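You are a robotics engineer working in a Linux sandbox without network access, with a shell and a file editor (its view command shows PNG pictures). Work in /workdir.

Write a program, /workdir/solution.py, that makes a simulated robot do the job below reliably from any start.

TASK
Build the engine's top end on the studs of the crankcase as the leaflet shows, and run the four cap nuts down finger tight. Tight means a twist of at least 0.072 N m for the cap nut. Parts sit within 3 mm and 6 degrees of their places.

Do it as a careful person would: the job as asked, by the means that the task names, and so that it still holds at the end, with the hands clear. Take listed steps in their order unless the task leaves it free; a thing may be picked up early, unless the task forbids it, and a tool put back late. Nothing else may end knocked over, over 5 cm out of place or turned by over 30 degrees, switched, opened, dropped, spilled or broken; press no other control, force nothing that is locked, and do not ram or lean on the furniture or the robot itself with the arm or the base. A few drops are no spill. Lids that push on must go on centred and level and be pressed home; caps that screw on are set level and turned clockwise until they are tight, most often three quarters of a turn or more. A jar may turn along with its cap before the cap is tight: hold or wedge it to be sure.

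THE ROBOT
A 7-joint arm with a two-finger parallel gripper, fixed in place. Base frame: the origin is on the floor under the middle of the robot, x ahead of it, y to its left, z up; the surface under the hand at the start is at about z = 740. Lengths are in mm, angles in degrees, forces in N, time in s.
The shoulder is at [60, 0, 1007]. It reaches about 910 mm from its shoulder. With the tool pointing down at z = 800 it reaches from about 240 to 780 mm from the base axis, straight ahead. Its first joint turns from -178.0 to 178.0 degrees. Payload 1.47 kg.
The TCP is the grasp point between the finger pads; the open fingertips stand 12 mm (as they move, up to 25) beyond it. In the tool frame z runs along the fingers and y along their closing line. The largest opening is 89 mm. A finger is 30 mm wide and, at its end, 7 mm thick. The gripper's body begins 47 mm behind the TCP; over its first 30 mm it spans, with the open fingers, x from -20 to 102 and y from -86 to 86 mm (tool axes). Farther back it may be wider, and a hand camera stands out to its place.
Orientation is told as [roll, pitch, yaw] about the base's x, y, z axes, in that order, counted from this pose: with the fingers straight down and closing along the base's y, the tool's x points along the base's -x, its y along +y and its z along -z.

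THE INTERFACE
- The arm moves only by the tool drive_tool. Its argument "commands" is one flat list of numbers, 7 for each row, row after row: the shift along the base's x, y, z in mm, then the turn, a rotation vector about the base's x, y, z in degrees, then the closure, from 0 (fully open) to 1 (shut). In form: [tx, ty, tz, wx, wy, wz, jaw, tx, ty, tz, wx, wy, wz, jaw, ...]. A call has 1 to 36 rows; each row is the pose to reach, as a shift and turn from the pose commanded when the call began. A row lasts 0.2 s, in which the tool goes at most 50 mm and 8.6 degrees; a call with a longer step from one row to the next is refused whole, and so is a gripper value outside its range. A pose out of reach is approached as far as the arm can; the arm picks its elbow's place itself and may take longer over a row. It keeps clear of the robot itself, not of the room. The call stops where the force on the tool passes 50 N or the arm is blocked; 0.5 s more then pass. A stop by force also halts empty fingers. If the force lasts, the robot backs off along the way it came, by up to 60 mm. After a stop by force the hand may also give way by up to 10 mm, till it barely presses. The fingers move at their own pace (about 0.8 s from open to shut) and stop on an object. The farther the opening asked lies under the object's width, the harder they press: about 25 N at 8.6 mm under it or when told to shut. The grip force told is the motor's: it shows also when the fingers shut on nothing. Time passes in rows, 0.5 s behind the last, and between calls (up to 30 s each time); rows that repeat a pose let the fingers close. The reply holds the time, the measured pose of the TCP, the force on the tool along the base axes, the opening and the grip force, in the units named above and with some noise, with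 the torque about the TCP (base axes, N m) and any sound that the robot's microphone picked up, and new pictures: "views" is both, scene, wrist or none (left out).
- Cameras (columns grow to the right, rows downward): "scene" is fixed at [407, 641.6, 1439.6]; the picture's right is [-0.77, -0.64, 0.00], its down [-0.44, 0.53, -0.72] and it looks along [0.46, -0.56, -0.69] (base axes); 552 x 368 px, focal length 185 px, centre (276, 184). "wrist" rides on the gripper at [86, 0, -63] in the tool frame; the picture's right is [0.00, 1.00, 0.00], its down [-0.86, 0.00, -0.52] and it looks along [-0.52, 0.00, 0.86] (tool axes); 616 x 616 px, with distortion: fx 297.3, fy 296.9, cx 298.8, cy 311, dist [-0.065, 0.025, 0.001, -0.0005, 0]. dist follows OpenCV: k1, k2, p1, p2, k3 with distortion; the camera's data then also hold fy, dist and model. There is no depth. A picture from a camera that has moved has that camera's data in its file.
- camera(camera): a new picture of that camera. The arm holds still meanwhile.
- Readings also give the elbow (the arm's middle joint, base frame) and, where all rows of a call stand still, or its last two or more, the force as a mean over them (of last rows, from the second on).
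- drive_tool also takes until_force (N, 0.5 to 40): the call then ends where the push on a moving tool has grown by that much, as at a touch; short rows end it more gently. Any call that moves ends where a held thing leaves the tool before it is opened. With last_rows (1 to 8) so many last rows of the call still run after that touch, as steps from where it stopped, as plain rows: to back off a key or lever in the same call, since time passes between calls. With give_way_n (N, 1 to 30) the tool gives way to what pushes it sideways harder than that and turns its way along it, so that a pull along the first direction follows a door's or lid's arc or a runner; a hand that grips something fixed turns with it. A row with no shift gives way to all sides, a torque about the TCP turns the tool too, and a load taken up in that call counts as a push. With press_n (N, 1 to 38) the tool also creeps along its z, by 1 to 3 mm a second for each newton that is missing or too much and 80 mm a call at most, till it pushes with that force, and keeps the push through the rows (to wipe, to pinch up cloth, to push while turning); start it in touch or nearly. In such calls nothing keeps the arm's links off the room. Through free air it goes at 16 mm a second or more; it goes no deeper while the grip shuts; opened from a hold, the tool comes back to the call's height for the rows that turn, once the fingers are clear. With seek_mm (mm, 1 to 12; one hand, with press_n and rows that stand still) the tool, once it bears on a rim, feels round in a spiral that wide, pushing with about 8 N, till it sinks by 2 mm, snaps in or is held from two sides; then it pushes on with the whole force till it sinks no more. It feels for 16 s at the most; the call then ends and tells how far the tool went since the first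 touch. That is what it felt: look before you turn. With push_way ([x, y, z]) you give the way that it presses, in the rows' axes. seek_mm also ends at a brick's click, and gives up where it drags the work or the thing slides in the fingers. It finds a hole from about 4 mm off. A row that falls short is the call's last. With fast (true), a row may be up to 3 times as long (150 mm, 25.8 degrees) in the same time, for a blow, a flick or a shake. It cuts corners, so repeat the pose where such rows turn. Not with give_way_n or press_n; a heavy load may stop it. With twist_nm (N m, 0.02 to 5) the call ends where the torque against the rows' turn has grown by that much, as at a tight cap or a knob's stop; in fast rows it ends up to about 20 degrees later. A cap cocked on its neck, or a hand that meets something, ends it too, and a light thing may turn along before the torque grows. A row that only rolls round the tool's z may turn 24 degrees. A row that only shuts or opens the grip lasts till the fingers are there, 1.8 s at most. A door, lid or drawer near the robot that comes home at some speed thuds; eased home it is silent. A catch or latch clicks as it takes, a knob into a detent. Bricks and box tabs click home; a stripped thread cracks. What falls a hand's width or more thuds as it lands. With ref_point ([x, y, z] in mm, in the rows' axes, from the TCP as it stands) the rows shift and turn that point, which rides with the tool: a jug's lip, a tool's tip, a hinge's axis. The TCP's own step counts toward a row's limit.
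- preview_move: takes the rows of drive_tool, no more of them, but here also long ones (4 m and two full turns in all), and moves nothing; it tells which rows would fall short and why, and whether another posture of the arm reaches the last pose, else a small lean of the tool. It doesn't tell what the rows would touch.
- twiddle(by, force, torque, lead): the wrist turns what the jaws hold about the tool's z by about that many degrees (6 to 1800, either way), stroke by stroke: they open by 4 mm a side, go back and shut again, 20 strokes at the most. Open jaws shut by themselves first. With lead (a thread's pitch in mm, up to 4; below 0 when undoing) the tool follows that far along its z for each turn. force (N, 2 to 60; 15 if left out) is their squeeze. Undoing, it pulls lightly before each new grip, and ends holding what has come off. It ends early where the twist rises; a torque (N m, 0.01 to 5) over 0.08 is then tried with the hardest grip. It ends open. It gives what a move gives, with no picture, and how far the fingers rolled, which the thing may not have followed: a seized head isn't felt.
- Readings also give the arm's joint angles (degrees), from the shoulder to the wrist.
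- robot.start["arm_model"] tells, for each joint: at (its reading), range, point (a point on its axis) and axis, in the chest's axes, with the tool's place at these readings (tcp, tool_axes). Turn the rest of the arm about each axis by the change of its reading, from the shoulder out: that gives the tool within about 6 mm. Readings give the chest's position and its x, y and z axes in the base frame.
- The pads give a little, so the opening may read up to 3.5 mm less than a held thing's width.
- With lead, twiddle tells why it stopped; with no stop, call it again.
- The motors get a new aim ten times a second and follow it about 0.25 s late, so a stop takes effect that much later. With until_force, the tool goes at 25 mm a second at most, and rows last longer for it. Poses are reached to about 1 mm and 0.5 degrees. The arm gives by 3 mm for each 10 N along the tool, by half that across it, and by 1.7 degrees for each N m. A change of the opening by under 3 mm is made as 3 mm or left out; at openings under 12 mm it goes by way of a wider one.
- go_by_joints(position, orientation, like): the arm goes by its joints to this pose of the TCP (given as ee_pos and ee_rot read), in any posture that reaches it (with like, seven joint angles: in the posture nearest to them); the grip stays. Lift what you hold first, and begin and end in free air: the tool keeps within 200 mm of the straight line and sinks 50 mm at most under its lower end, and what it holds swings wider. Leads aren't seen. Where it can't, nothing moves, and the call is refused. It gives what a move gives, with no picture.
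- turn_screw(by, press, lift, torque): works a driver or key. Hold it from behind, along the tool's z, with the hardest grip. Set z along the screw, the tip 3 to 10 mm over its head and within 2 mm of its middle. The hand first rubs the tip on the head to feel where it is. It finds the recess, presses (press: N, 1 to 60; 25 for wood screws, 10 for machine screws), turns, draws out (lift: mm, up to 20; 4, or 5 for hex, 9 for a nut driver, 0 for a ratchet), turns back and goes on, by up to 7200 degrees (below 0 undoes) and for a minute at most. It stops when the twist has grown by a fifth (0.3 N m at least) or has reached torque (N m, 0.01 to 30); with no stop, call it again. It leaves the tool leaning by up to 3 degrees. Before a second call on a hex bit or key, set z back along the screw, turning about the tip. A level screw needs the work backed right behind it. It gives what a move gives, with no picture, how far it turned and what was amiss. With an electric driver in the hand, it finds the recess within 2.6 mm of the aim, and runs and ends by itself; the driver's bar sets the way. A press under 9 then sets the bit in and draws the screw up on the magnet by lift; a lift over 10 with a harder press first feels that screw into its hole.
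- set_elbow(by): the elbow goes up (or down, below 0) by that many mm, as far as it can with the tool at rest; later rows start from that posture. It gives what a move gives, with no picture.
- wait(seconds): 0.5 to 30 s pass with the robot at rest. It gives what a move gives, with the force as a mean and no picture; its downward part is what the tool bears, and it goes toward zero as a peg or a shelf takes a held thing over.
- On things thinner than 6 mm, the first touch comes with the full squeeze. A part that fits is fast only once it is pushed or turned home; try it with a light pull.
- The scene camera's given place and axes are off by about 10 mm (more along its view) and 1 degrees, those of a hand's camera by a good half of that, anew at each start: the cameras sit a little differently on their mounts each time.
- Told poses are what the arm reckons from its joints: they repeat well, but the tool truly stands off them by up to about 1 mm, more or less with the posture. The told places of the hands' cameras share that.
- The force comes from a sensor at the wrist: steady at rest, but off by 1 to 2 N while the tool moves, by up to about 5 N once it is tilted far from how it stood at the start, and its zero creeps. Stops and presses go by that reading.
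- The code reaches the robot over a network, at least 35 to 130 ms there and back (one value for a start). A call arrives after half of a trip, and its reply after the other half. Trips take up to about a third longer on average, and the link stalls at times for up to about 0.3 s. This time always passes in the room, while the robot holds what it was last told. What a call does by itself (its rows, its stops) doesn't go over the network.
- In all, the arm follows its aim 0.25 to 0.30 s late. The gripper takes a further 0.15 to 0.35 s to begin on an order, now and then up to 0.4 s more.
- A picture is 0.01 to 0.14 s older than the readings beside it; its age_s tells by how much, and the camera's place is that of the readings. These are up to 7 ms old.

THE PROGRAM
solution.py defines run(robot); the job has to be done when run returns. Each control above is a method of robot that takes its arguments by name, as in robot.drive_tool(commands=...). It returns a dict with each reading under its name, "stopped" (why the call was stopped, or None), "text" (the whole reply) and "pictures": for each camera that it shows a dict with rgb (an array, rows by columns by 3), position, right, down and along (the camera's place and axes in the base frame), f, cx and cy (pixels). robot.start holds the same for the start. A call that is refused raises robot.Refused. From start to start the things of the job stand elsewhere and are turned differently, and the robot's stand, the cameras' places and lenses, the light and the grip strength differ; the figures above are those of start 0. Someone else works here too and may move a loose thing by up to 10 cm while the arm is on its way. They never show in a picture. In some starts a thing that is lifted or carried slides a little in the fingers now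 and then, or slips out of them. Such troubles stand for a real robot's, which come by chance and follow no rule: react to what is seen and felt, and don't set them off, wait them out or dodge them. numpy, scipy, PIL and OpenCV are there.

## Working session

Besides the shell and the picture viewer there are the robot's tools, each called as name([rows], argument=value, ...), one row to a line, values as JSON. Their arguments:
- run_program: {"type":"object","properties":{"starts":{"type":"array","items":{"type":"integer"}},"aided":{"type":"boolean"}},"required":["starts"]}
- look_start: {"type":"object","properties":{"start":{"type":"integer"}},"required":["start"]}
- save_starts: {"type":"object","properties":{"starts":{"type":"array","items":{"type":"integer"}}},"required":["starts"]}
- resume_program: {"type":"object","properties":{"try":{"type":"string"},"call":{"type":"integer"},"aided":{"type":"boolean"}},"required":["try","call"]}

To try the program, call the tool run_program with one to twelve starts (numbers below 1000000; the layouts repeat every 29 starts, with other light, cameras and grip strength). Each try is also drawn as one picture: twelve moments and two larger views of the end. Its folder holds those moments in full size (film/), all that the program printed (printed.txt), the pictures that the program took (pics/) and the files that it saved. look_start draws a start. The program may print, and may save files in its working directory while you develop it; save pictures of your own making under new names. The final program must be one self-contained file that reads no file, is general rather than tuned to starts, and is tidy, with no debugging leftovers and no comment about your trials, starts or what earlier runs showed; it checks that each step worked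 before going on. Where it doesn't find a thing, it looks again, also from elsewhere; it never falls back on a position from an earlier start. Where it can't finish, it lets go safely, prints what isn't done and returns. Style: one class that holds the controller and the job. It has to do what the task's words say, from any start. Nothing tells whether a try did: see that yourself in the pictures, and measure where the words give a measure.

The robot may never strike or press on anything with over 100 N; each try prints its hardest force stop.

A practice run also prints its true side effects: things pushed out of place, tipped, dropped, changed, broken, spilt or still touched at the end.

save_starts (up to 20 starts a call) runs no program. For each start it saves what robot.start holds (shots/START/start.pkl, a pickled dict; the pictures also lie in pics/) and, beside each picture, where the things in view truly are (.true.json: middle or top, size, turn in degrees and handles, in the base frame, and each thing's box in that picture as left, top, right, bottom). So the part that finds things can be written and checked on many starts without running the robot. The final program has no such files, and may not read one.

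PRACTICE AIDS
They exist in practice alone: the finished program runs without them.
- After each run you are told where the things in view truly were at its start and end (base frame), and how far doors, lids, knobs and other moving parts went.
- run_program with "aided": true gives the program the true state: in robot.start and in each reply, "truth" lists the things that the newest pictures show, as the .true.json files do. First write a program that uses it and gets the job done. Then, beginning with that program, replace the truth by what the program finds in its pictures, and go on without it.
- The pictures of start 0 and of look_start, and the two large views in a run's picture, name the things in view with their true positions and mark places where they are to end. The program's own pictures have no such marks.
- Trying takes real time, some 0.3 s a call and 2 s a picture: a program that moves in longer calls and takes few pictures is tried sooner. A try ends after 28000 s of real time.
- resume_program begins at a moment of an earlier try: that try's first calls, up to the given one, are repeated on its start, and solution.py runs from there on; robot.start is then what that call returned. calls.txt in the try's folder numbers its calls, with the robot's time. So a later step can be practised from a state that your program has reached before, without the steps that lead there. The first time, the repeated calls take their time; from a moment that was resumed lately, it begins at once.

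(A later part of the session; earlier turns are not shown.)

```bash
cd /workdir; cat src/60_grasps.py src/70_handling.py src/80_job.py
```

```text
    # ------------------------------------------------------------------ ways to take a thing

    @staticmethod
    def pinch(point, rotation, on_pad, opening, hold, cost, squeeze=0.0, roll=0.0):
        """A grasp that puts a spot of the pads, given as (x, distance from the tips), at a point.

        A part that is taken with the hand rolled comes square to the pads as they shut.
        """
        spot = pose((-on_pad[0], 0, on_pad[1] - tip_reach(hold)))
        return Record(tool=pose(point, rotation @ spin((roll, 0, 0))) @ spot, square=pose(point, rotation) @ spot,
                      opening=opening, hold=hold, squeeze=squeeze, cost=cost)

    def grasps(self, thing):
        """All the ways to take a thing, with what speaks against each as its cost."""
        if thing.part.profile is None:
            return self.gasket_grasps(thing) if thing.part.tint else self.casting_grasps(thing)
        if thing.part is CAMSHAFT:
            return self.camshaft_grasps(thing)
        return self.standing_grasps(thing) if abs(thing.pose[2, 2]) > 0.7 else self.lying_grasps(thing)

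    def gasket_grasps(self, thing):
        """Grasps across the whole gasket, or across the strip at its end; the pads' lower corners hold it."""
        frame, strip = thing.pose, 13 if thing.part is FIRE_GASKET else 10
        for side, lean in itertools.product((0, 180), (0, 20, 35, 39, -20, -35, -45, -52)):
            corner = carry(frame, bearing(side) * 27 * np.sign(lean) - 4.5 * UP if lean else (-5, 0, -4.5))
            on_pad, cost = (15 * np.sign(lean), 0), abs(lean) / 30
            yield self.pinch(corner, frame[:3, :3] @ attitude(side, lean), on_pad, 84, 74, cost, 71)
            if lean:
                yield self.pinch(carry(frame, (38.3 - strip / 2, 0, -5)), frame[:3, :3] @ attitude(side + 90, lean),
                                 on_pad, strip + 10, strip, cost + 3, strip - 4)

    def casting_grasps(self, thing):
        """Grasps of the cover's body, or of a side wall of the barrel or the head."""
        part, frame = thing.part, thing.pose
        x, y, opening, hold = {BARREL: (0, 33, 37, 26), HEAD: (-6, 32.3, 38, 27), COVER: (-2, 0, 58, 44)}[part]
        leans = (0, 10, -10, 20, -20) + (30, -30) * (part is COVER)
        for side, wall, lean, roll in itertools.product((0, 180), (1, -1), leans, (0, 8, 15)):
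            depth = (17 if y else 18.5 - opening / 2 * np.sin(np.radians(roll))) - 15 * np.sin(np.radians(abs(lean)))
            if y or roll or wall > 0:
                yield self.pinch(carry(frame, (x, wall * y, -depth / 2)), frame[:3, :3] @ attitude(side, lean),
                                 (0, depth / 2 / np.cos(np.radians(lean))), opening, hold,
                                 side / 360 + abs(lean) / 7 + roll / 2.5, roll=roll * wall * (1 if side else -1))

    def camshaft_grasps(self, thing):
        """Grasps by the lobes, by the inner bearing, or end to end."""
        axis = thing.pose[:3, 2]
        level = spin((0, 0, heading(axis))) @ spin((0, angle_between(axis, UP) - 90, 0))
        for side, lean in itertools.product((0, 180), (0, 15, -15, 30, -30)):
            for (along, hold, cost), depth, roll in itertools.product(((9, 21, 0), (-9, 26, 2)), (6, 3.5), range(-30, 31, 10)):
                yield self.pinch(carry(thing.pose, (0, 0, along)), level @ attitude(side, lean, roll), (0, depth),
                                 hold + 10, hold, cost + side / 360 + abs(lean) / 10 + abs(roll) / 7 + (6 - depth) / 1.5)
            yield self.pinch(carry(thing.pose, (0, 0, -1)), level @ attitude(side + 90, lean), (0, 1), FULL_OPEN, 80,
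                             6 + abs(lean) / 20)

    def standing_grasps(self, thing):
        """Grasps of a dowel or nut that stands on either end; the lower corners of the pads just clear its footing."""
        part, upright = thing.part, thing.pose[2, 2] > 0
        foot = carry(thing.pose, (0, 0, 0 if upright else part.height))
        hold = 10 if part is DOWEL else 13 if upright else 15.5
        for side, lean in itertools.product(range(0, 360, 15), (0, 12, -12, 24, -24, 30, -30, 36, -40, -50)):
            sine = np.sin(np.radians(abs(lean)))
            edge = 3.5 + 4 * sine if upright else 9.0
            x = np.sign(lean) * np.clip(15 - (edge - 1.2) / max(sine, 0.1), 0, 9)
            edge = max(edge, 1.2 + (15 - abs(x)) * sine)
            for opening in (hold + 13, hold + 7):
                yield self.pinch(foot + edge * UP, attitude(side, lean), (x, 0), opening, hold,
                                 abs(lean) / 20 + (hold + 13 - opening) / 4)

    def lying_grasps(self, thing):
        """Grasps of a dowel or nut on its side: across its axis, or end to end."""
        part, radius = thing.part, thing.part.profile[0, 1]
        across = carry(thing.pose, (0, 0, 1 if part is NUT else part.height / 2))
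        for turn, lean in itertools.product((0, 180, 90, 270), (0, 15, -15, 25, -25, 35, -35, -45, -55)):
            point, hold = (self.middle(part, thing.pose), part.height) if turn % 180 else (across, 2 * radius)
            sine, cosine = np.sin(np.radians(abs(lean))), np.cos(np.radians(lean))
            depth = min(4.0, radius - 2)
            x = np.sign(lean) * np.clip(15 - (radius - 1.2 - depth * cosine) / max(sine, 0.1), 0, 11)
            point = point + UP * max(0.0, (15 - abs(x)) * sine + depth * cosine + 1.2 - radius)
            for opening in (hold + 12, hold + 6):
                yield self.pinch(point, attitude(heading(thing.pose[:3, 2]) + turn, lean), (x, depth), opening, hold,
                                 abs(lean) / 40 + (hold + 12 - opening) / 4 + turn % 180 / 90)

    # ------------------------------------------------------------------ choosing a grasp

    def room(self, chart, tool, widths):
        """The highest level of margins that the hand keeps at a pose, or -1."""
        for level in range(4):
            if min(self.leeway(chart, tool, width, level) for width in widths) < 0:
                return level - 1
        return 3

    def reachable(self, chart, tool, width, load=None):
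        """Whether the arm can come straight down to a pose, and get there from above the studs."""
        joints = self.posture(tool)
        if joints is None or self.leeway(chart, tool, width, 0, joints) < 0:
            return False
        way = self.ascent(tool, joints, CRUISE)
        return len(way) > 1 and not way[1].drawn and way[-1].tool[2, 3] >= self.bench + CRUISE and all(
            self.leeway(chart, step.tool, width, 1, step.joints, load) >= 0 for step in way if step.drawn)

    def choose(self, thing, seat, without=()):
        """The best grasp, or None. Its plan leads onto the seat or, if that is better, to a free place on the bench."""
        part, chart, options, plans, best = thing.part, self.chart([thing, *without]), [], {}, None
        sites = self.sites(thing)
        for grasp in self.grasps(thing):
            room = self.room(chart, grasp.tool, (grasp.opening, grasp.hold))
            if room >= 0:
                grasp.grip = inverse(grasp.square) @ thing.pose
                if part is DOWEL and grasp.grip[2, 2] > 0:
                    grasp.grip = grasp.grip @ pose(part.height * UP, TOOL_DOWN)
                grasp.cost += (3.0, 1.2, 0.4, 0.0)[room]
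                grasp.cost += 4 * sum(np.all(np.less(gap(grasp.tool, tool), (12, 25))) for tool in self.failed)
                options.append(grasp)
        for grasp in sorted(options, key=lambda grasp: grasp.cost):
            if best and grasp.cost >= best.cost:
                break
            if self.posture(grasp.tool) is None:
                continue
            key = tuple(np.round(grasp.grip[:3, 2:] * (30, 1)).flat) if part in (DOWEL, NUT) else id(grasp)
            if key not in plans:
                plans[key] = self.plan(chart, thing, seat, sites, grasp.grip, grasp.hold)
            if plan := plans[key]:
                grasp.cost, grasp.seats = grasp.cost + plan.cost, plan.seats
                if (not best or grasp.cost < best.cost) and self.reachable(chart, grasp.tool, grasp.opening,
                                                                           carry(grasp.grip, bulk(part))):
                    best = grasp
        return best

    def plan(self, chart, thing, seat, sites, grip, hold):
        """What is best done with a thing in this grip, or None; each setting down makes the next one dearer."""
        seating = None if seat is None else self.seating(chart, thing.part, seat, grip, hold + 9)
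        detour = 7 * (1 + thing.relaid)
        if seating and seating.cost < detour:
            return seating
        parking = self.parking(chart, thing.part, sites, grip, hold + 9)
        if parking:
            parking.cost += detour
        return min(filter(None, (seating, parking)), key=lambda plan: plan.cost, default=None)

    def seating(self, chart, part, seat, grip, release):
        """The best way to bring a held part down onto its seat: the part's pose there, and how far it must fall."""
        entry, best = self.entry_height(part, seat), None
        if part is NUT and (angle_between(grip[:3, 2], -UP) > 4 or np.hypot(*grip[:2, 3]) > 2.5):
            return None
        for turn in range(0, 360, 15) if part in (DOWEL, NUT) else (0,):
            target = seat @ flat(0, 0, 0, turn)
            above = shifted(target, entry * UP) @ inverse(grip)
            falls = [max(0.0, entry - self.leeway(chart, above, release, level)) for level in (0, 1)]
            cost = falls[0] / (4 if part.tint else 12) + min(falls[1] - falls[0], 20) / 30
            if falls[0] > entry - 6 or best and cost >= best.cost:
                continue
            low = shifted(target, falls[0] * UP) @ inverse(grip)
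            joints = self.posture(shifted(above, HOVER * UP))
            if joints is not None and (lower := self.posture(low, joints)) is not None:
                cost += abs(joints[6]) / 200
                if (not best or cost < best.cost) and self.leeway(chart, low, release, 0, lower) > -0.1:
                    best = Record(seats=True, target=target, fall=falls[0], entry=entry, cost=cost)
        return best

    def entry_height(self, part, seat):
        """How far over its seat a part is when it meets the studs' tips."""
        return self.engine[2, 3] + STUD_TIP - carry(seat, bulk(part))[:, 2].min()

    def sites(self, thing):
        """A few free, level places to set a thing down; for a gasket, the free places on the rack."""
        part, relief = thing.part, self.relief([thing])
        if part.tint:
            places = [rack.pose @ flat(0, y, part.height, yaw) @ pose((12.4, 0, 0))
                      for rack in self.things if rack.part is RACK for y in (-112, 0, 112) for yaw in (0, 180)]
            return [place for place in places if gap(place, thing.pose)[0] > 50
                    and self.lookup(relief, carry(place, bulk(part))).max() < place[2, 3] - part.height + 0.3]
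        grid = self.lattice(self.area, *AREA, 4)
        heights = cv2.dilate(relief, disc(2))[::4, ::4] - self.bench
        radius = (np.linalg.norm(bulk(part)[:, :2], axis=1).max() if part.profile is None else part.height) / 4
        level = heights - cv2.erode(heights, disc(0.6 * radius + 4)) < 1
        free = cv2.dilate(heights, disc(radius + 5)) < heights + 1
        inside = cv2.erode(self.bench_top[::4, ::4], disc(radius + 6)) > 0
        reach = np.linalg.norm((grid - self.shoulder)[..., :2], axis=-1)
        room = cv2.distanceTransform(np.uint8(heights < 30), cv2.DIST_L2, 5) * 4
        merit = 10 + np.minimum(room, 130) / 40 - np.maximum(np.abs(reach - 480) - 80, 0) / 40
        merit += np.minimum(cv2.distanceTransform(np.uint8(level & free), cv2.DIST_L2, 5), 5) / 5
        merit -= np.linalg.norm(grid - thing.pose[:3, 3], axis=-1) / 400
        merit *= level & free & inside & (heights < 14) & (np.abs(reach - 490) < 190)
        return [pose(grid[top] + heights[top] * UP) for top in peaks(merit, 15, 1)[:4]]

    def parking(self, chart, part, sites, grip, release):
        """The best way to set a held part down: the tool's pose, and the part's pose once it has come to rest."""
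        axis, options = TOOL_DOWN @ grip[:3, 2], []
        hinge = unit(np.cross(axis, UP) + (0, 1e-6, 0))
        for rank, site in enumerate(sites):
            if part.tint:
                options.append((np.linalg.norm(site[:3, 3] - self.shoulder) / 200 - 2, site @ inverse(grip)))
                continue
            for (tilt, cost), side in itertools.product(RESTS.get(part, {0: 0}).items(), range(0, 360, 45)):
                tool = pose(rotation=spin(side * UP) @ spin(hinge * (angle_between(axis, UP) - tilt)) @ TOOL_DOWN)
                cloud = carry(tool @ grip, bulk(part))
                tool = shifted(tool, site[:3, 3] - np.r_[cloud[:, :2].mean(0), cloud[:, 2].min()])
                options.append((cost + rank / 3, tool))
        ranked = []
        for cost, tool in options:
            drop = max(0.3, -self.leeway(chart, tool, release, 1))
            if drop < (20 if part in (DOWEL, NUT) else 5):
                ranked.append((cost + drop / 8, shifted(tool, drop * UP), drop))
        for cost, tool, drop in sorted(ranked, key=first):
            if self.reachable(chart, tool, release, carry(grip, bulk(part))):
                return Record(seats=False, tool=tool, rest=shifted(tool @ grip, -drop * UP), cost=cost)
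        return None

    # ------------------------------------------------------------------ handling

    def take(self, thing, grasp):
        name = thing.part.name
        self.set_width(grasp.opening)
        path = self.approach(grasp.tool)
        self.confirm(thing)
        self.failed.append(grasp.tool)
        if self.descend(path) > 2.5:
            raise Mishap(f"something is in the fingers' way to the {name}")
        self.set_width(grasp.squeeze)
        least = max(grasp.hold - 5, grasp.squeeze + 1.2)
        if not least < self.width < grasp.hold + 7:
            self.set_width(grasp.opening)
            raise Mishap(f"the fingers did not get the {name}")
        self.things.remove(thing)
        self.held = Record(thing=thing, grip=grasp.grip, least=least, release=min(grasp.hold + 9, grasp.opening))
        if not self.rise():
            self.let_go(self.tool @ grasp.grip)
            raise Mishap(f"the {name} does not come free")
        self.failed.pop()

    def confirm(self, thing):
        self.snap()

    def let_go(self, frame):
        """Opens the fingers and leaves the thing, which is taken to be at that pose."""
        held, self.held = self.held, None
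        self.set_width(held.release)
        held.thing.pose = frame
        self.things.append(held.thing)
        self.rise()
        return held.thing

    def inspect(self):
        """Measures how the held thing sits in the fingers."""
        view, held = self.snap(), self.held
        part = held.thing.part
        if part in (DOWEL, NUT) or part.tint:
            return
        starts = [(0, 0, 0), (5, 0, 0), (-5, 0, 0), (0, 0, 5)]
        share, frame = max((self.fit_part([view], part, self.tool @ shifted(held.grip, start), (3, 1, 3, 3, 5, 4),
                                          (10, 6, 4, 2, 2), self.tool)[::-1] for start in starts), key=first)
        if share > 0.5:
            held.grip = inverse(self.tool) @ frame

    def put_down(self):
        """Sets the held thing down at a free place."""
        held = self.held
        thing = held.thing
        plan = self.parking(self.chart(), thing.part, self.sites(thing), held.grip, held.release)
        if plan is None:
            raise Mishap(f"there is no place to set the {thing.part.name} down")
        off = self.descend(self.approach(plan.tool))
        if off > 10:
            raise Mishap(f"the place for the {thing.part.name} is not free")
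        thing.relaid += 1
        self.let_go(plan.rest)

    def put_on(self, seat):
        """Brings the held part down the studs; False if it sits in the fingers so that this can't be done."""
        held = self.held
        part, chart = held.thing.part, self.chart()
        for measured in (False, True):
            plan = self.seating(chart, part, seat, held.grip, held.release)
            if plan is None:
                return False
            goal = plan.target @ inverse(held.grip)
            self.travel(shifted(goal, (plan.entry + HOVER) * UP))
            if not measured:
                self.inspect()
        self.settle(shifted(goal, (plan.entry + 4) * UP), 10)
        if part is NUT:
            self.start_nut(shifted(goal, plan.entry * UP))
        else:
            self.lower(goal[2, 3] + plan.fall)
            if self.tool[2, 3] > goal[2, 3] + max(plan.fall + 10, plan.entry - 20):
                raise Mishap(f"the {part.name} does not go onto the studs")
            self.let_go(seat)
        return True

    def lower(self, height):
        """Takes the tool down to a height; where the held part bears on a rim, feels for the way in."""
        for _ in range(3):
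            if self.glide(shifted(self.aim, (height - self.aim[2, 3]) * UP), 5, until_force=5):
                break
            if self.tool[2, 3] > height + 2:
                self.feel()
            if self.tool[2, 3] < height + 2:
                break

    def feel(self):
        self.pause(3, press_n=9, seek_mm=3, push_way=[0, 0, -1])
        self.aim = self.tool
        self.check_hold()

    def start_nut(self, entry):
        """Sets the held nut on its stud's tip, and runs it down."""
        self.glide(shifted(entry, -3.5 * UP), 1, until_force=4)
        if self.tool[2, 3] > entry[2, 3] - 1.2:
            self.feel()
        if self.tool[2, 3] > entry[2, 3] - 1.2:
            raise Mishap("the cap nut does not find its stud")
        thing, grip, axis, self.held = self.held.thing, self.held.grip, self.aim, None
        for _ in range(8):
            self.read(self.robot.twiddle(by=720, force=15, torque=0.12, lead=1.0))
            self.aim, self.jaw = self.tool, 1 - self.width / FULL_OPEN
            if self.reply["stopped"]:
                break
            self.settle(shifted(axis, (self.tool[2, 3] - axis[2, 3]) * UP), 5)
        thing.pose = self.tool @ grip
        self.things.append(thing)
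        self.rise()

    def sits(self, thing, seat):
        """Whether the pictures show a thing on its seat."""
        views = self.look_twice(np.r_[seat[:2, 3], carry(seat, bulk(thing.part))[:, 2].max()])
        thing.pose = seat
        return True

    # ------------------------------------------------------------------ the job

    def loose(self):
        return [thing for thing in self.things if thing not in self.built and thing.part not in (BLOCK, RACK)]

    def select(self, part, seat):
        """The thing of a kind that is easiest to bring to a seat; first of all one that is on the engine."""
        things = [thing for thing in self.loose() if thing.part is part]
        if not things:
            raise Mishap(f"no {part.name} is in sight")

        def trouble(thing):
            grasp = self.choose(thing, seat)
            return not self.on_engine(thing), grasp.cost - 3 * thing.relaid if grasp else np.inf

        return min(things, key=trouble) if len(things) > 1 else things[0]

    def riders(self, thing):
        """The loose things that lie on a gasket."""
        def rides(other):
            cloud = carry(inverse(thing.pose) @ other.pose, bulk(other.part))
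            over = (np.abs(cloud[:, 0] + 12.4) < 53) & (np.abs(cloud[:, 1]) < 39)
            return other.part.profile is not None and over.any() and cloud[:, 2].mean() > -1

        return [other for other in self.loose() if thing.part.tint and rides(other)]

    def hindrance(self, thing, seat):
        """The loose thing that keeps the hand from another."""
        near = sorted((other for other in self.loose() if other is not thing and gap(thing.pose, other.pose)[0] < 200),
                      key=lambda other: gap(thing.pose, other.pose)[0])
        for count, other in enumerate(near, 1):
            if self.choose(thing, seat, near[:count]):
                return other
        raise Mishap(f"the {thing.part.name} can't be got at")

    def advance(self, part, seat):
        """Moves one thing: a part onto its seat, or what must be moved first. True once the part sits."""
        thing = self.select(part, seat)
        if not self.on_engine(thing):
            self.locate(thing)
        riders = self.riders(thing)
        grasp = None if riders else self.choose(thing, seat)
        if grasp is None:
            thing = riders[0] if riders else self.hindrance(thing, seat)
            self.locate(thing)
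            if (grasp := self.choose(thing, None)) is None:
                raise Mishap(f"the {thing.part.name} is in the way and can't be got at")
        self.take(thing, grasp)
        if not (grasp.seats and self.put_on(seat)):
            self.put_down()
            return False
        if not self.sits(thing, seat):
            return False
        self.built.append(thing)
        return True

    def recover(self):
        """Gets the hand free and empty, and looks everything over again."""
        self.rise()
        if self.held:
            self.put_down()
        self.take_stock(self.scan())

    def install(self, part, seat):
        upset = None
        for _ in range(14):
            try:
                if upset:
                    self.recover()
                upset = None
                if self.advance(part, seat):
                    return
            except Mishap as mishap:
                upset = mishap
                print(f"{mishap}; trying again")
        raise Mishap(str(upset or f"the {part.name} does not come to sit"))

    def work(self):
        try:
            self.survey()
            for part, seat in STACK:
                self.install(part, self.engine @ seat)
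            print("The top end is built and its four cap nuts are tight.")
        except Mishap as mishap:
            left = ", ".join(part.name for part, _ in STACK[max(len(self.built) - 1, 0):])
            print(f"Stopped: {mishap}. Not fitted: {left}.")


def run(robot):
    TopEndBuilder(robot).work()
```

```bash
cd /workdir; cat dev/log.py mk.sh lg.sh par.sh off.py /tmp/feas.py; ls runs | tail; ls /tmp/*.pk /tmp/*.py
```

```text
import pickle, time, traceback, json, os, sys
LOG=open("log.txt","w")
_print=print
np.set_printoptions(precision=1,suppress=True,linewidth=200)
def print(*a): _print(*a,file=LOG,flush=True)
class Spy:
    def __init__(s,robot): s.r=robot; s.start=robot.start; s.Refused=robot.Refused; s.n=0; s.calls=open('moves.txt','w')
    def __getattr__(s,name):
        f=getattr(s.r,name)
        def g(**k):
            s.n+=1; r=f(**k); o={a:b for a,b in k.items() if a!='commands'}
            _print(s.n,name,len(k.get('commands',[]))//7,o,'t',r.get('t'),r.get('ee_pos'),r.get('ee_rot'),'F',r.get('mean force',r.get('wrist_force')),'w',r.get('gripper_width'),r.get('gripper_force'),'q',r.get('joint angles'),file=s.calls,flush=True)
            snd=[(a,b) for a,b in r.items() if 'sound' in a and b]
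            if r.get('stopped') or snd or 'seek_mm' in k or name=='twiddle':
                extra={a:b for a,b in r.items() if a not in ('t','ee_pos','ee_rot','wrist_force','ft_torque','gripper_width','gripper_force','joint angles','elbow','text','pictures','truth','stopped','mean force') and not a.startswith('chest')}
                print('      #%d %s z%.1f F%s w%.1f'%(s.n,name[:5],r['ee_pos'][2],r['wrist_force'],r['gripper_width']),str(r.get('stopped'))[:150],extra or '')
                _print(r['text'],file=s.calls,flush=True)
            return r
        return g
TRUE={BASE_GASKET:('base gasket',12.4),FIRE_GASKET:('fire ring gasket',12.4),COVER_GASKET:('cover gasket',12.4),BARREL:('new cylinder barrel',7.9),HEAD:('new cylinder head',7.9),COVER:('finned cam cover',12.4),DOWEL:('hollow dowel',0),NUT:('cap nut',0),CAMSHAFT:('new camshaft',0),BLOCK:('dowel block',0),RACK:('gasket rest',0)}
class Dev(TopEndBuilder):
    tag=''
    def __init__(s,robot):
        s.meta=[]; s.truth=[]
        super().__init__(Spy(robot))
    def say(s,*a): print('%4.0f'%s.reply['t'],*a)
    def snap(s):
        v=super().snap(); s.truth=s.reply.get('truth') or []; v.n=s.robot.n
        s.meta.append(dict(n=s.robot.n,tag=s.tag,told=v.told,tool=v.tool,width=v.width,lens=v.lens,dist=v.dist,truth=s.truth,joints=s.joints,
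             held=s.held and (s.held.thing.part.name,s.held.grip),things=[(t.part.name,t.pose,t in s.built) for t in s.things],info=getattr(s,'info',None)))
        s.dump(); return v
    def dump(s):
        pickle.dump(dict(meta=s.meta,mount=s.mount,told_axes=s.told_axes,area=s.area,engine=s.engine,start={k:v for k,v in s.robot.start.items() if k!='pictures'}),open('meta.pk','wb'))
    def err(s,part,F):
        if part not in TRUE: return ''
        name,off=TRUE[part]; c=s.middle(part,F) if part.profile is not None else carry(F,(-off,0,-part.height/2))
        T=[t for t in s.truth if t['name']==name]
        if not T: return ''
        t=min(T,key=lambda t:np.linalg.norm(c-t['centre']))
        return 'true-est %s tilt %s/%.0f'%(s.engine[:3,:3].T@(t['centre']-c),t.get('tilt'),angle_between(F[:3,2],UP))+(' yaw %.1f'%wrap(t['yaw']-heading(F[:3,0] if part.profile is None else F[:3,2])) if part not in(DOWEL,NUT) else '')
    def where(s,t): return '%s %s r%.0f'%(t.part.name,np.round(carry(inverse(s.area),t.pose[:3,3])).astype(int).tolist(),np.linalg.norm((t.pose[:3,3]-s.shoulder)[:2]))
    def survey(s):
        s.tag='survey'; super().survey(); s.say('engine',s.engine[:3,3],round(heading(s.engine[:3,0]),2))
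    def calibrate(s,V):
        n=super().calibrate(V); s.say('cal',n); return n
    def take_stock(s,V):
        super().take_stock(V); s.say('stock',' '.join('%s%.2f'%(t.part.name[0]+t.part.name[-1],t.score) for t in s.things if t not in s.built))
        pickle.dump((s.ground,s.bench_top),open('ground.pk','wb'))
    def scan(s):
        s.tag='scan'; return super().scan()
    def locate(s,t):
        s.tag='locate'; s.info=(t.part.name,t.pose); old=t.pose; super().locate(t); s.say('  locate',s.where(t),'moved %.1f'%gap(old,t.pose)[0],s.err(t.part,t.pose))
    def take(s,t,g):
        s.tag='confirm'; s.info=(t.part.name,t.pose)
        s.say('  take',t.part.name,'lean %.0f roll %.0f open %.0f cost %.1f'%(-np.degrees(np.arcsin(g.tool[2,0])),np.degrees(np.arcsin(g.tool[2,1])),g.opening,g.cost),'seat' if g.seats else 'PARK')
        super().take(t,g); s.say('  held w%.1f'%s.width,'q',s.joints.round())
    def inspect(s):
        s.tag='inspect'; g=s.held.grip; p=s.held.thing.part; super().inspect(); h=s.held.grip
        s.say('  inspect',h[:3,3]-g[:3,3],turn_of(h@inverse(g)),s.err(p,s.tool@h),'q',s.joints.round())
    def lower(s,h):
        super().lower(h); s.say('  lowered to %+.1f'%(s.tool[2,3]-h),s.force)
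    def put_down(s):
        t=s.held.thing; super().put_down(); s.say('  parked',s.where(t))
    def sits(s,t,seat):
        s.tag='sits'; s.info=(t.part.name,seat); r=super().sits(t,seat); s.say('  sits',r,s.err(t.part,seat)); return r
    def install(s,p,seat):
        s.say('==',p.name,'#%d'%s.robot.n); super().install(p,seat)
def run(robot):
    t0=time.time()
    try: Dev(robot).work()
    except Exception: print(traceback.format_exc())
    print('real',round(time.time()-t0),'cpu',round(time.process_time()))
#!/bin/bash
cd /workdir; cat src/[0-9]*.py > lib.py; cp lib.py solution.py
for f in "$@"; do cat dev/$f >> solution.py; done
python3 -m py_compile solution.py
#!/bin/bash
sed -e 's/stopped in row [0-9]*: //; s/the force on the tool changed by as much as was asked/TOUCH/; s/; the commanded pose.*\(, '"'"'the tool went\)/\1/; s/; the commanded pose.*//; s/{"joints allow[^]]*\], //; s/the tool went since the first touch/went/; s/true-est/e/; s/ q \[.*//' "$@" | grep -v "None {'fingers rolled': 720" | cut -c1-150
par () 
{ 
    ( python3 "$@" 0 1 2 3 4 5 6 7 > /tmp/o1 2>&1 & python3 "$@" 8 10 12 14 16 17 18 19 > /tmp/o2 2>&1;
    wait );
    cat /tmp/o1 /tmp/o2
}
import pickle,glob,sys,time,importlib
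from lib import *
import lib
np.set_printoptions(precision=2,suppress=True,linewidth=200)
from mont import mont
def load(n):
    f=sorted(glob.glob('/workdir/runs/*_start%d/survey.pk'%n))[-1]
    D=pickle.load(open(f,'rb'))
    class R: start=D['start']; Refused=RuntimeError
    b=TopEndBuilder(R); b.mount=D['mount']; b.told_axes=D['told_axes']; b.V=D['V']; b.TR=D['TR']; b.E=D['E']; b.m0=D['m0']
    for v in b.V: b.develop(v)
    return b
def have(): return sorted({int(f.split('start')[1].split('/')[0]) for f in glob.glob('/workdir/runs/*/survey.pk')})
def save(name,rgb): cv2.imwrite('/workdir/v/'+name+'.png',np.ascontiguousarray(rgb[:,:,::-1]))
def tile(ims,cols):
    ims=list(ims)
    h=max(i.shape[0] for i in ims); w=max(i.shape[1] for i in ims)
    ims=[np.pad(i,((0,h-i.shape[0]),(0,w-i.shape[1]),(0,0))) for i in ims]
    while len(ims)%cols: ims.append(np.zeros_like(ims[0]))
    return np.vstack([np.hstack(ims[k:k+cols]) for k in range(0,len(ims),cols)])
def oldview(b,f):
    D=pickle.load(open(f,'rb')); p=D['pic']
    told=Rotation.from_matrix(np.array([p['right'],p['down'],p['along']]).T).as_matrix()
    tool=pose(D['ee_pos'],Rotation.from_euler('xyz',D['ee_rot'],degrees=True).as_matrix()@TOOL_DOWN)
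    lens=np.array([[p['f'],0,p['cx']],[0,p['fy'],p['cy']],[0,0,1]])
    return b.develop(Record(rgb=np.ascontiguousarray(p['rgb']),lens=lens,dist=np.array(p['dist'],float),told=pose(tool[:3,3],told),tool=tool,width=D['width']))
def rect(b,v,F,hx,hy,step=.2,grid=10):
    P=b.lattice(F,hx,hy,step); im=b.sample(v.rgb,b.project(v,P),cv2.INTER_CUBIC).copy()
    if grid:
        for x in np.arange(-(hx//grid)*grid,hx,grid):
            for y in np.arange(-(hy//grid)*grid,hy,grid): cv2.circle(im,(int(round((x+hx)/step)),int(round((y+hy)/step))),2 if x or y else 4,(0,255,255),-1)
    return im[::-1]
def draw(b,v,P,im=None,col=(255,0,255),sc=1):
    im=cv2.resize(v.rgb,None,fx=sc,fy=sc,interpolation=cv2.INTER_CUBIC) if im is None else im
    for p in b.project(v,P):
        cv2.circle(im,tuple(np.round(((p+.5)*sc-.5)*16).astype(int).tolist()),12,col,-1,cv2.LINE_AA,4)
    return im
NAMES={'base gasket':(BASE_GASKET,12.4),'fire ring gasket':(FIRE_GASKET,12.4),'cover gasket':(COVER_GASKET,12.4),'new cylinder barrel':(BARREL,7.9),'new cylinder head':(HEAD,7.9),'finned cam cover':(COVER,12.4)}
def truepose(t):
    return flat(*t['centre'][:2],t['foot_top_z'][1],t['yaw'])@pose((NAMES[t['name']][1],0,0))
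class Plot:
    def __init__(s,x0,x1,y0,y1,w=500,h=400,g=.2):
        s.r=(x0,x1,y0,y1); s.im=np.full((h,w,3),255,np.uint8); s.w,s.h=w,h
        for x in np.arange(np.ceil(x0/g)*g,x1,g): a=s.p(x,y0); cv2.line(s.im,(a[0],0),(a[0],h),(220,)*3); cv2.putText(s.im,'%.1f'%x,(a[0],h-3),0,.35,(0,0,0))
        for y in np.arange(np.ceil(y0/g)*g,y1,g): a=s.p(x0,y); cv2.line(s.im,(0,a[1]),(w,a[1]),(220,)*3); cv2.putText(s.im,'%.1f'%y,(0,a[1]),0,.35,(0,0,0))
    def p(s,x,y): x0,x1,y0,y1=s.r; return int((x-x0)/(x1-x0)*s.w),int((y1-y)/(y1-y0)*s.h)
    def dots(s,X,Y,c):
        for x,y in zip(X,Y): cv2.circle(s.im,s.p(x,y),1,c,-1)
PARTS={'base gasket':BASE_GASKET,'fire ring gasket':FIRE_GASKET,'cover gasket':COVER_GASKET,'new cylinder barrel':BARREL,'new cylinder head':HEAD,'finned cam cover':COVER,'hollow dowel':DOWEL,'cap nut':NUT,'new camshaft':CAMSHAFT,'dowel block':BLOCK,'gasket rest':RACK}
def truecentre(b,t):
    if t.part.profile is not None: return b.middle(t.part,t.pose)
    off={BARREL.name:7.9,HEAD.name:7.9,BLOCK.name:0,RACK.name:0}.get(t.part.name,12.4)
    return carry(t.pose,(-off,0,-t.part.height/2))
def compare(b,t,TR):
    c=truecentre(b,t); T=[q for q in TR if PARTS.get(q['name']) is t.part]
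    if not T: return None,None
    q=min(T,key=lambda q:np.linalg.norm(q['centre']-c)); return c-q['centre'],q
import sys; sys.path.insert(0,'/workdir'); sys.path.insert(0,'/tmp')
from off import *
np.set_printoptions(precision=1,suppress=True,linewidth=200)
P={p.name:p for p in list(PARTS.values())+[CRANKCASE]}
def full(n):
    b=load(n); b.area=b.E
    T,b.ground,b.bench_top=pickle.load(open('/tmp/full%d.pk'%n,'rb'))
    b.things=[Record(part=P[k],pose=p,relaid=0) for k,p in T]; b.engine=b.things[0].pose; b.built=b.things[:1]
    for t in b.things:
        if t.part is CAMSHAFT: t.pose[2,3]+=1.5
    return b
STEPS=STACK
if __name__=='__main__':
  for n in map(int,sys.argv[1:]):
    b=full(n); out='%2d r%3.0f|'%(n,np.linalg.norm((b.engine[:3,3]-b.shoulder)[:2])); t0=time.time()
    for part,seat in STEPS:
        seat=b.engine@seat
        for k in range(5):
            t=t1=b.select(part,seat); R=b.riders(t); g=None if R else b.choose(t,seat)
            try:
                if g is None:
                    t=R[0] if R else b.hindrance(t,seat); g=b.choose(t,None); out+=' R' if R else ' H'
                    if g is None: raise Mishap('stuck')
            except Mishap as m:
                out+=' [%s r%.0f %s]'%(t.part.name,np.linalg.norm((t.pose[:3,3]-b.shoulder)[:2]),m); break
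            lean,roll=np.degrees(np.arcsin(g.tool[2,:2]))
            out+=' %s%.0f%s/%.1f'%(t.part.name[0]+t.part.name[-1],-lean+0,'r%.0f'%roll if abs(roll)>4 else '',g.cost)
            if g.seats: break
            pl=b.parking(b.chart([t]),t.part,b.sites(t),g.grip,g.hold+9); t.relaid+=1; F=pl.rest
            if t.part in(NUT,DOWEL):
                tl=angle_between(F[:3,2],UP); out+='P%.0f'%tl; z=carry(F,bulk(t.part))[:,2].min()
                F=pose(np.r_[F[:2,3],z]) if tl<40 else pose(np.r_[F[:2,3],z+7.6],spin(UP*heading(F[:3,2]))@spin((0,98,0)))
            else: out+='P'
            t.pose=F
        t1.pose=seat; b.built.append(t1)
    print(out,'%.0fs'%(time.time()-t0),flush=True)
021_start0
022_start0
023_start0
024_start0
025_start0
026_start0
027_start0
028_start0
028_start3
029_start0
/tmp/a.py
/tmp/arm.py
/tmp/cam.py
/tmp/det.py
/tmp/feas.py
/tmp/full0.pk
/tmp/full1.pk
/tmp/full10.pk
/tmp/full12.pk
/tmp/full14.pk
/tmp/full16.pk
/tmp/full17.pk
/tmp/full18.pk
/tmp/full19.pk
/tmp/full2.pk
/tmp/full3.pk
/tmp/full4.pk
/tmp/full5.pk
/tmp/full6.pk
/tmp/full7.pk
/tmp/full8.pk
/tmp/t.py
/tmp/tab.py
/tmp/things0.pk
/tmp/things1.pk
/tmp/things10.pk
/tmp/things12.pk
/tmp/things14.pk
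/tmp/things16.pk
/tmp/things17.pk
/tmp/things18.pk
/tmp/things19.pk
/tmp/things2.pk
/tmp/things3.pk
/tmp/things4.pk
/tmp/things5.pk
/tmp/things6.pk
/tmp/things7.pk
/tmp/things8.pk
/tmp/why.py
/tmp/why2.py
```

```bash
cd /workdir; ./lg.sh runs/028_start3/log.txt; ls runs/028_start3 runs/029_start0
```

```text
  83 cal 3325
  83 stock bk0.99 rk0.74 bl0.74 hd0.96 cr0.91 bt0.86 ft0.83 ct0.93 ct0.58 ct0.88 ct0.83 ct0.79 ct0.72 dl0.65 dl0.65 dl0.64 dl0.55
  83 engine [529.8 150.3 840. ] -90.06
  83 == dowel #37
 122   locate dowel [228, -175, 0] r281 moved 1.1 e [0.4 0.4 0.3] tilt 0/1
 122   take dowel lean 30 roll 0 open 23 cost 5.4 seat
 146   held w10.0
 154   inspect [0. 0. 0.] [0. 0. 0.] e [ 0.2 -0.8  0.4] tilt 1/0
 163   lowered to -0.1 [-0.3 -0.3 -0.3]
 180   sits True e [0.3 0.2 0. ] tilt 3/0
 180 == dowel #75
 197   locate dowel [37, 113, 0] r588 moved 0.5 e [ 0.2 -0.   0.1] tilt 0/0
 197   take dowel lean -40 roll 0 open 23 cost 5.4 seat
 223   held w10.0
 233   inspect [0. 0. 0.] [0. 0. 0.] e [-0.5 -0.7 -0.1] tilt 1/0
 243   lowered to -0.1 [ 0.  -0.2 -0.2]
 258   sits True e [0.4 0.2 0. ] tilt 3/0
 258 == base gasket #117
 267   locate base gasket [-231, -151, 13] r520 moved 0.4 e [-0.3 -0.7  1. ] tilt 0/0 yaw 0.4
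 274   locate cap nut [-269, -182, 13] r535 moved 0.4 e [ 0.2 -0.4  1. ] tilt 0/0
 274   take cap nut lean -0 roll 0 open 26 cost 7.0 PARK
 294   held w11.8
 313   parked cap nut [-292, -228, 0] r534
 319   locate base gasket [-231, -151, 13] r520 moved 0.5 e [ 0.  -0.4  0.7] tilt 0/0 yaw 0.6
 319   take base gasket lean 35 roll 0 open 84 cost 2.5 seat
 339   held w74.0
 345   inspect [0. 0. 0.] [0. 0. 0.] e [ 0.4 -0.1  0.8] tilt 2/0 yaw -0.1
      #176 drive z862.2 F[0.1, -0.3, 0.3] w74.0 TOUCH
      #177 drive z860.2 F[1.2, -0.4, -0.6] w74.0 it sank and bears again, or is held from two sides, 'went': [-0.8, -0.4, -2.1], 'stopped in row 3': '
 367   lowered to +0.9 [-0.6 -0.7  7.5]
 384   sits True e [-0.3  0.2  0.5] tilt 0/0 yaw 0.1
 384 == barrel #189
 392   locate barrel [316, -102, 76] r374 moved 0.9 e [ 0.6  0.7 -0. ] tilt 0/1 yaw 0.0
 392   take barrel lean 0 roll -1 open 37 cost 3.6 seat
 412   held w25.5
 421   inspect [-0.2  0.3  1. ] [ 0.1  0.9 -0.4] e [ 0.  -0.4 -0.1] tilt 1/1 yaw 0.4
 432   lowered to +0.2 [ 0.1  0.1 -7.3]
 446   sits True e [0.2 0.2 0. ] tilt 0/0 yaw 1.1
 446 == dowel #230
 463   locate dowel [-2, 111, 0] r598 moved 0.9 e [-0.2 -0.7  0.2] tilt 0/1
 463   take dowel lean 30 roll 0 open 23 cost 2.2 seat
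 485   held w10.0
 491   inspect [0. 0. 0.] [0. 0. 0.] e [-0.3 -0.3  0.6] tilt 2/0
 498   lowered to +0.3 [ 0.1 -0.2  1.3]
 513   sits True e [0.3 0.2 8. ] tilt 3/0
 513 == dowel #271
 528   locate dowel [-76, 92, 0] r608 moved 0.3 e [-0.7 -0.8 -0. ] tilt 0/0
 528   take dowel lean 24 roll 0 open 23 cost 2.6 seat
 547   held w10.0
 554   inspect [0. 0. 0.] [0. 0. 0.] e [ 0.9 -0.2  0.4] tilt 1/0
 560   lowered to +0.0 [ 0.  -0.7 -0.1]
 574   sits True e [0.4 0.2 0. ] tilt 1/0
 574 == fire ring gasket #307
 585   locate fire ring gasket [-240, -40, 13] r598 moved 0.2 e [-0.  -0.5  0.7] tilt 0/0 yaw 0.6
 593   locate cap nut [-267, -35, 13] r621 moved 0.6 e [0.2 0.4 0.8] tilt 0/0
 593   take cap nut lean -0 roll 0 open 26 cost 7.0 PARK
 613   held w11.8
 636   parked cap nut [-240, -224, 0] r489
 644   locate fire ring gasket [-240, -40, 13] r598 moved 0.3 e [ 0.  -0.3  0.9] tilt 0/0 yaw 0.6
 652   locate cap nut [-201, -15, 13] r589 moved 0.6 e [ 0.5 -0.9 -0.5] tilt 9/0
 652   take cap nut lean -0 roll 0 open 26 cost 7.0 PARK
 671   held w13.7
 692   parked cap nut [-192, -216, 0] r451
 701   locate fire ring gasket [-240, -40, 13] r598 moved 0.2 e [ 0.1 -0.4  1. ] tilt 0/0 yaw 0.6
 701   take fire ring gasket lean 0 roll 0 open 84 cost 8.3 seat
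 720   held w73.6
 726   inspect [0. 0. 0.] [0. 0. 0.] e [ 0.  -0.6  1.7] tilt 3/0 yaw -0.1
 731   lowered to +0.1 [-0.2 -0.5 -0.6]
 745   sits True e [0.7 0.2 0.2] tilt 0/0 yaw 0.1
 745 == head #422
 754   locate head [181, 8, 52] r462 moved 0.7 e [-0.7 -0.3  0.5] tilt 0/1 yaw 0.3
 754   take head lean -0 roll 1 open 38 cost 0.5 seat
 775   held w26.6
 780   inspect [-0.5  0.5 -0.8] [ 0.2 -0.3 -0.1] e [-0.3 -0.2  0.3] tilt 1/1 yaw -0.2
 786   lowered to -0.1 [-0.6 -0.3 -6.3]
 798   sits True e [0.2 0.2 0.5] tilt 0/0 yaw 0.1
 798 == camshaft #458
 808   locate camshaft [307, 68, 13] r535 moved 0.9 e [-0.3  1.   2.2] tilt 2/93 yaw 0.5
 808   take camshaft lean 3 roll 0 open 31 cost 1.1 seat
 830   held w21.1
 837   inspect [-3.2 -0.8  1.7] [-0.   1.3  1. ] e [4.1 0.  3. ] tilt 3/89 yaw -5.9
 844   lowered to +2.8 [-1.5 -1.1  2.6]
 856   sits True e [4.6 0.2 5. ] tilt 13/90 yaw -0.9
 856 == cover gasket #496
 866   locate cover gasket [-249, 72, 12] r686 moved 0.1 e [ 0.2 -0.2  1. ] tilt 0/1 yaw 0.4
 866   take cover gasket lean -0 roll -1 open 84 cost 1.0 seat
 890   held w74.0
 897   inspect [0. 0. 0.] [0. 0. 0.] e [ 0.1 -0.4  2. ] tilt 3/0 yaw -0.1
      #525 drive z976.5 F[0.1, -0.7, 0.5] w74.0 TOUCH
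      #526 drive z976.4 F[-0.9, 2.4, 7.6] w74.0 None 'went': [-0.6, 1.8, 0.0]}
 922   lowered to +3.1 [-1.8  1.8 12. ]
 935   sits True e [ 0.7 -0.8  0. ] tilt 0/0 yaw -1.9
 935 == cover #536
 945   locate cover [192, 134, 25] r588 moved 1.0 e [-0.5 -0.4 -0.1] tilt 0/0 yaw 0.1
 945   take cover lean -0 roll 0 open 58 cost 0.5 seat
 963   held w44.0
 968   inspect [ 0.5  0.4 -0.2] [0.5 0.3 0.4] e [-1.4  0.1 -0.2] tilt 0/1 yaw 0.6
 973   lowered to +0.4 [ 0.  -0.8 -1.5]
 985   sits True e [-0.3  0.2  0. ] tilt 0/0 yaw 0.1
 985 == cap nut #570
 999   locate cap nut [-292, -229, 0] r534 moved 0.8 e [-0.3  0.4  0. ] tilt 0/0
 999   take cap nut lean -0 roll 0 open 26 cost 0.0 seat
1024   held w11.8
1031   inspect [0. 0. 0.] [0. 0. 0.] e [-0.6  0.1  0.1] tilt 0/0
      #613 twidd z1013.0 F[0.0, -1.0, -0.3] w19.6 the twist at the wrist rose to the torque asked for {'fingers rolled': 2.0, 'strokes': 2}
1210   sits True e [0.3 0.2 0.2] tilt 0/0
1210 == cap nut #620
1229   locate cap nut [-240, -227, 0] r488 moved 2.5 e [ 0.3 -0.2  0. ] tilt 0/0
1229   take cap nut lean -0 roll 0 open 26 cost 0.0 seat
1252   held w11.8
1258   inspect [0. 0. 0.] [0. 0. 0.] e [-0.3 -0.2  0.1] tilt 0/0
      #651 twidd z1012.3 F[0.0, -1.0, -0.1] w19.6 the twist at the wrist rose to the torque asked for {'fingers rolled': 680.0, 'strokes': 7}
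1428   sits True e [0.4 0.2 0.2] tilt 0/0
1428 == cap nut #658
1440   locate cap nut [-192, -216, -1] r451 moved 0.8 e [0.2 0.6 0.5] tilt 0/0
1440   take cap nut lean -0 roll 0 open 26 cost 0.0 seat
1460   held w13.7
1466   inspect [0. 0. 0.] [0. 0. 0.] e [-0.4  0.9  2. ] tilt 0/0
      #686 drive z1018.0 F[0.1, -0.7, -0.2] w11.8 TOUCH
      #698 twidd z1011.8 F[-0.1, -0.9, -0.1] w19.6 the twist at the wrist rose to the torque asked for {'fingers rolled': 2.0, 'strokes': 2}
1647   sits True e [0.4 0.2 0.2] tilt 0/0
1647 == cap nut #705
1663   locate cap nut [-154, -14, 0] r559 moved 0.0 e [ 0.5  0.4 -0.2] tilt 0/0
1663   take cap nut lean -0 roll 0 open 26 cost 0.0 seat
something is in the fingers' way to the cap nut; trying again
1724 stock bk0.99 rk0.80 ct0.86
1741   locate cap nut [-154, -14, -1] r559 moved 0.9 e [0.  0.4 0.5] tilt 0/0
1741   take cap nut lean -0 roll 0 open 26 cost 0.0 seat
something is in the fingers' way to the cap nut; trying again
1812 stock bk0.97 rk0.75 ct0.87
1829   locate cap nut [-154, -14, 0] r560 moved 0.2 e [ 0.5  0.2 -0.2] tilt 0/0
1829   take cap nut lean -0 roll 0 open 26 cost 3.0 seat
the cap nut does not come free; trying again
1906 stock bk0.96 rk0.79 ct0.86
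1929   locate cap nut [-151, -18, 0] r555 moved 0.2 e [ 0.5 -0.1 -0.2] tilt 0/0
1929   take cap nut lean -0 roll 0 open 26 cost 4.0 seat
1950   held w13.7
1956   inspect [0. 0. 0.] [0. 0. 0.] e [ 0.4 -0.5  0.6] tilt 0/0
      #858 drive z1019.7 F[-0.1, -1.0, -0.1] w13.7 TOUCH
      #859 twidd z1017.4 F[0.1, -0.7, -0.4] w21.5 None {'hardest press of base, trunk or arm so far': '33 N', 'fingers rolled': 720.0, 'strokes': 6}
      #862 twidd z1015.6 F[-0.1, -0.8, 0.1] w21.5 None {'hardest press of base, trunk or arm so far': '33 N', 'fingers rolled': 720.0, 'strokes': 6}
      #867 twidd z1013.8 F[-0.3, -1.0, -0.1] w19.6 the twist at the wrist rose to the torque asked for {'hardest press of base, trunk or arm so far': 
2129   sits True e [0.3 0.2 0.2] tilt 0/0
The top end is built and its four cap nuts are tight.
real 2142 cpu 122
runs/028_start3:
calls.txt
film
film.png
ground.pk
log.txt
meta.pk
moves.txt
pics
printed.txt
solution.py

runs/029_start0:
arm.pk
calls.txt
film
film.png
log.txt
moves.txt
pics
printed.txt
solution.py
```

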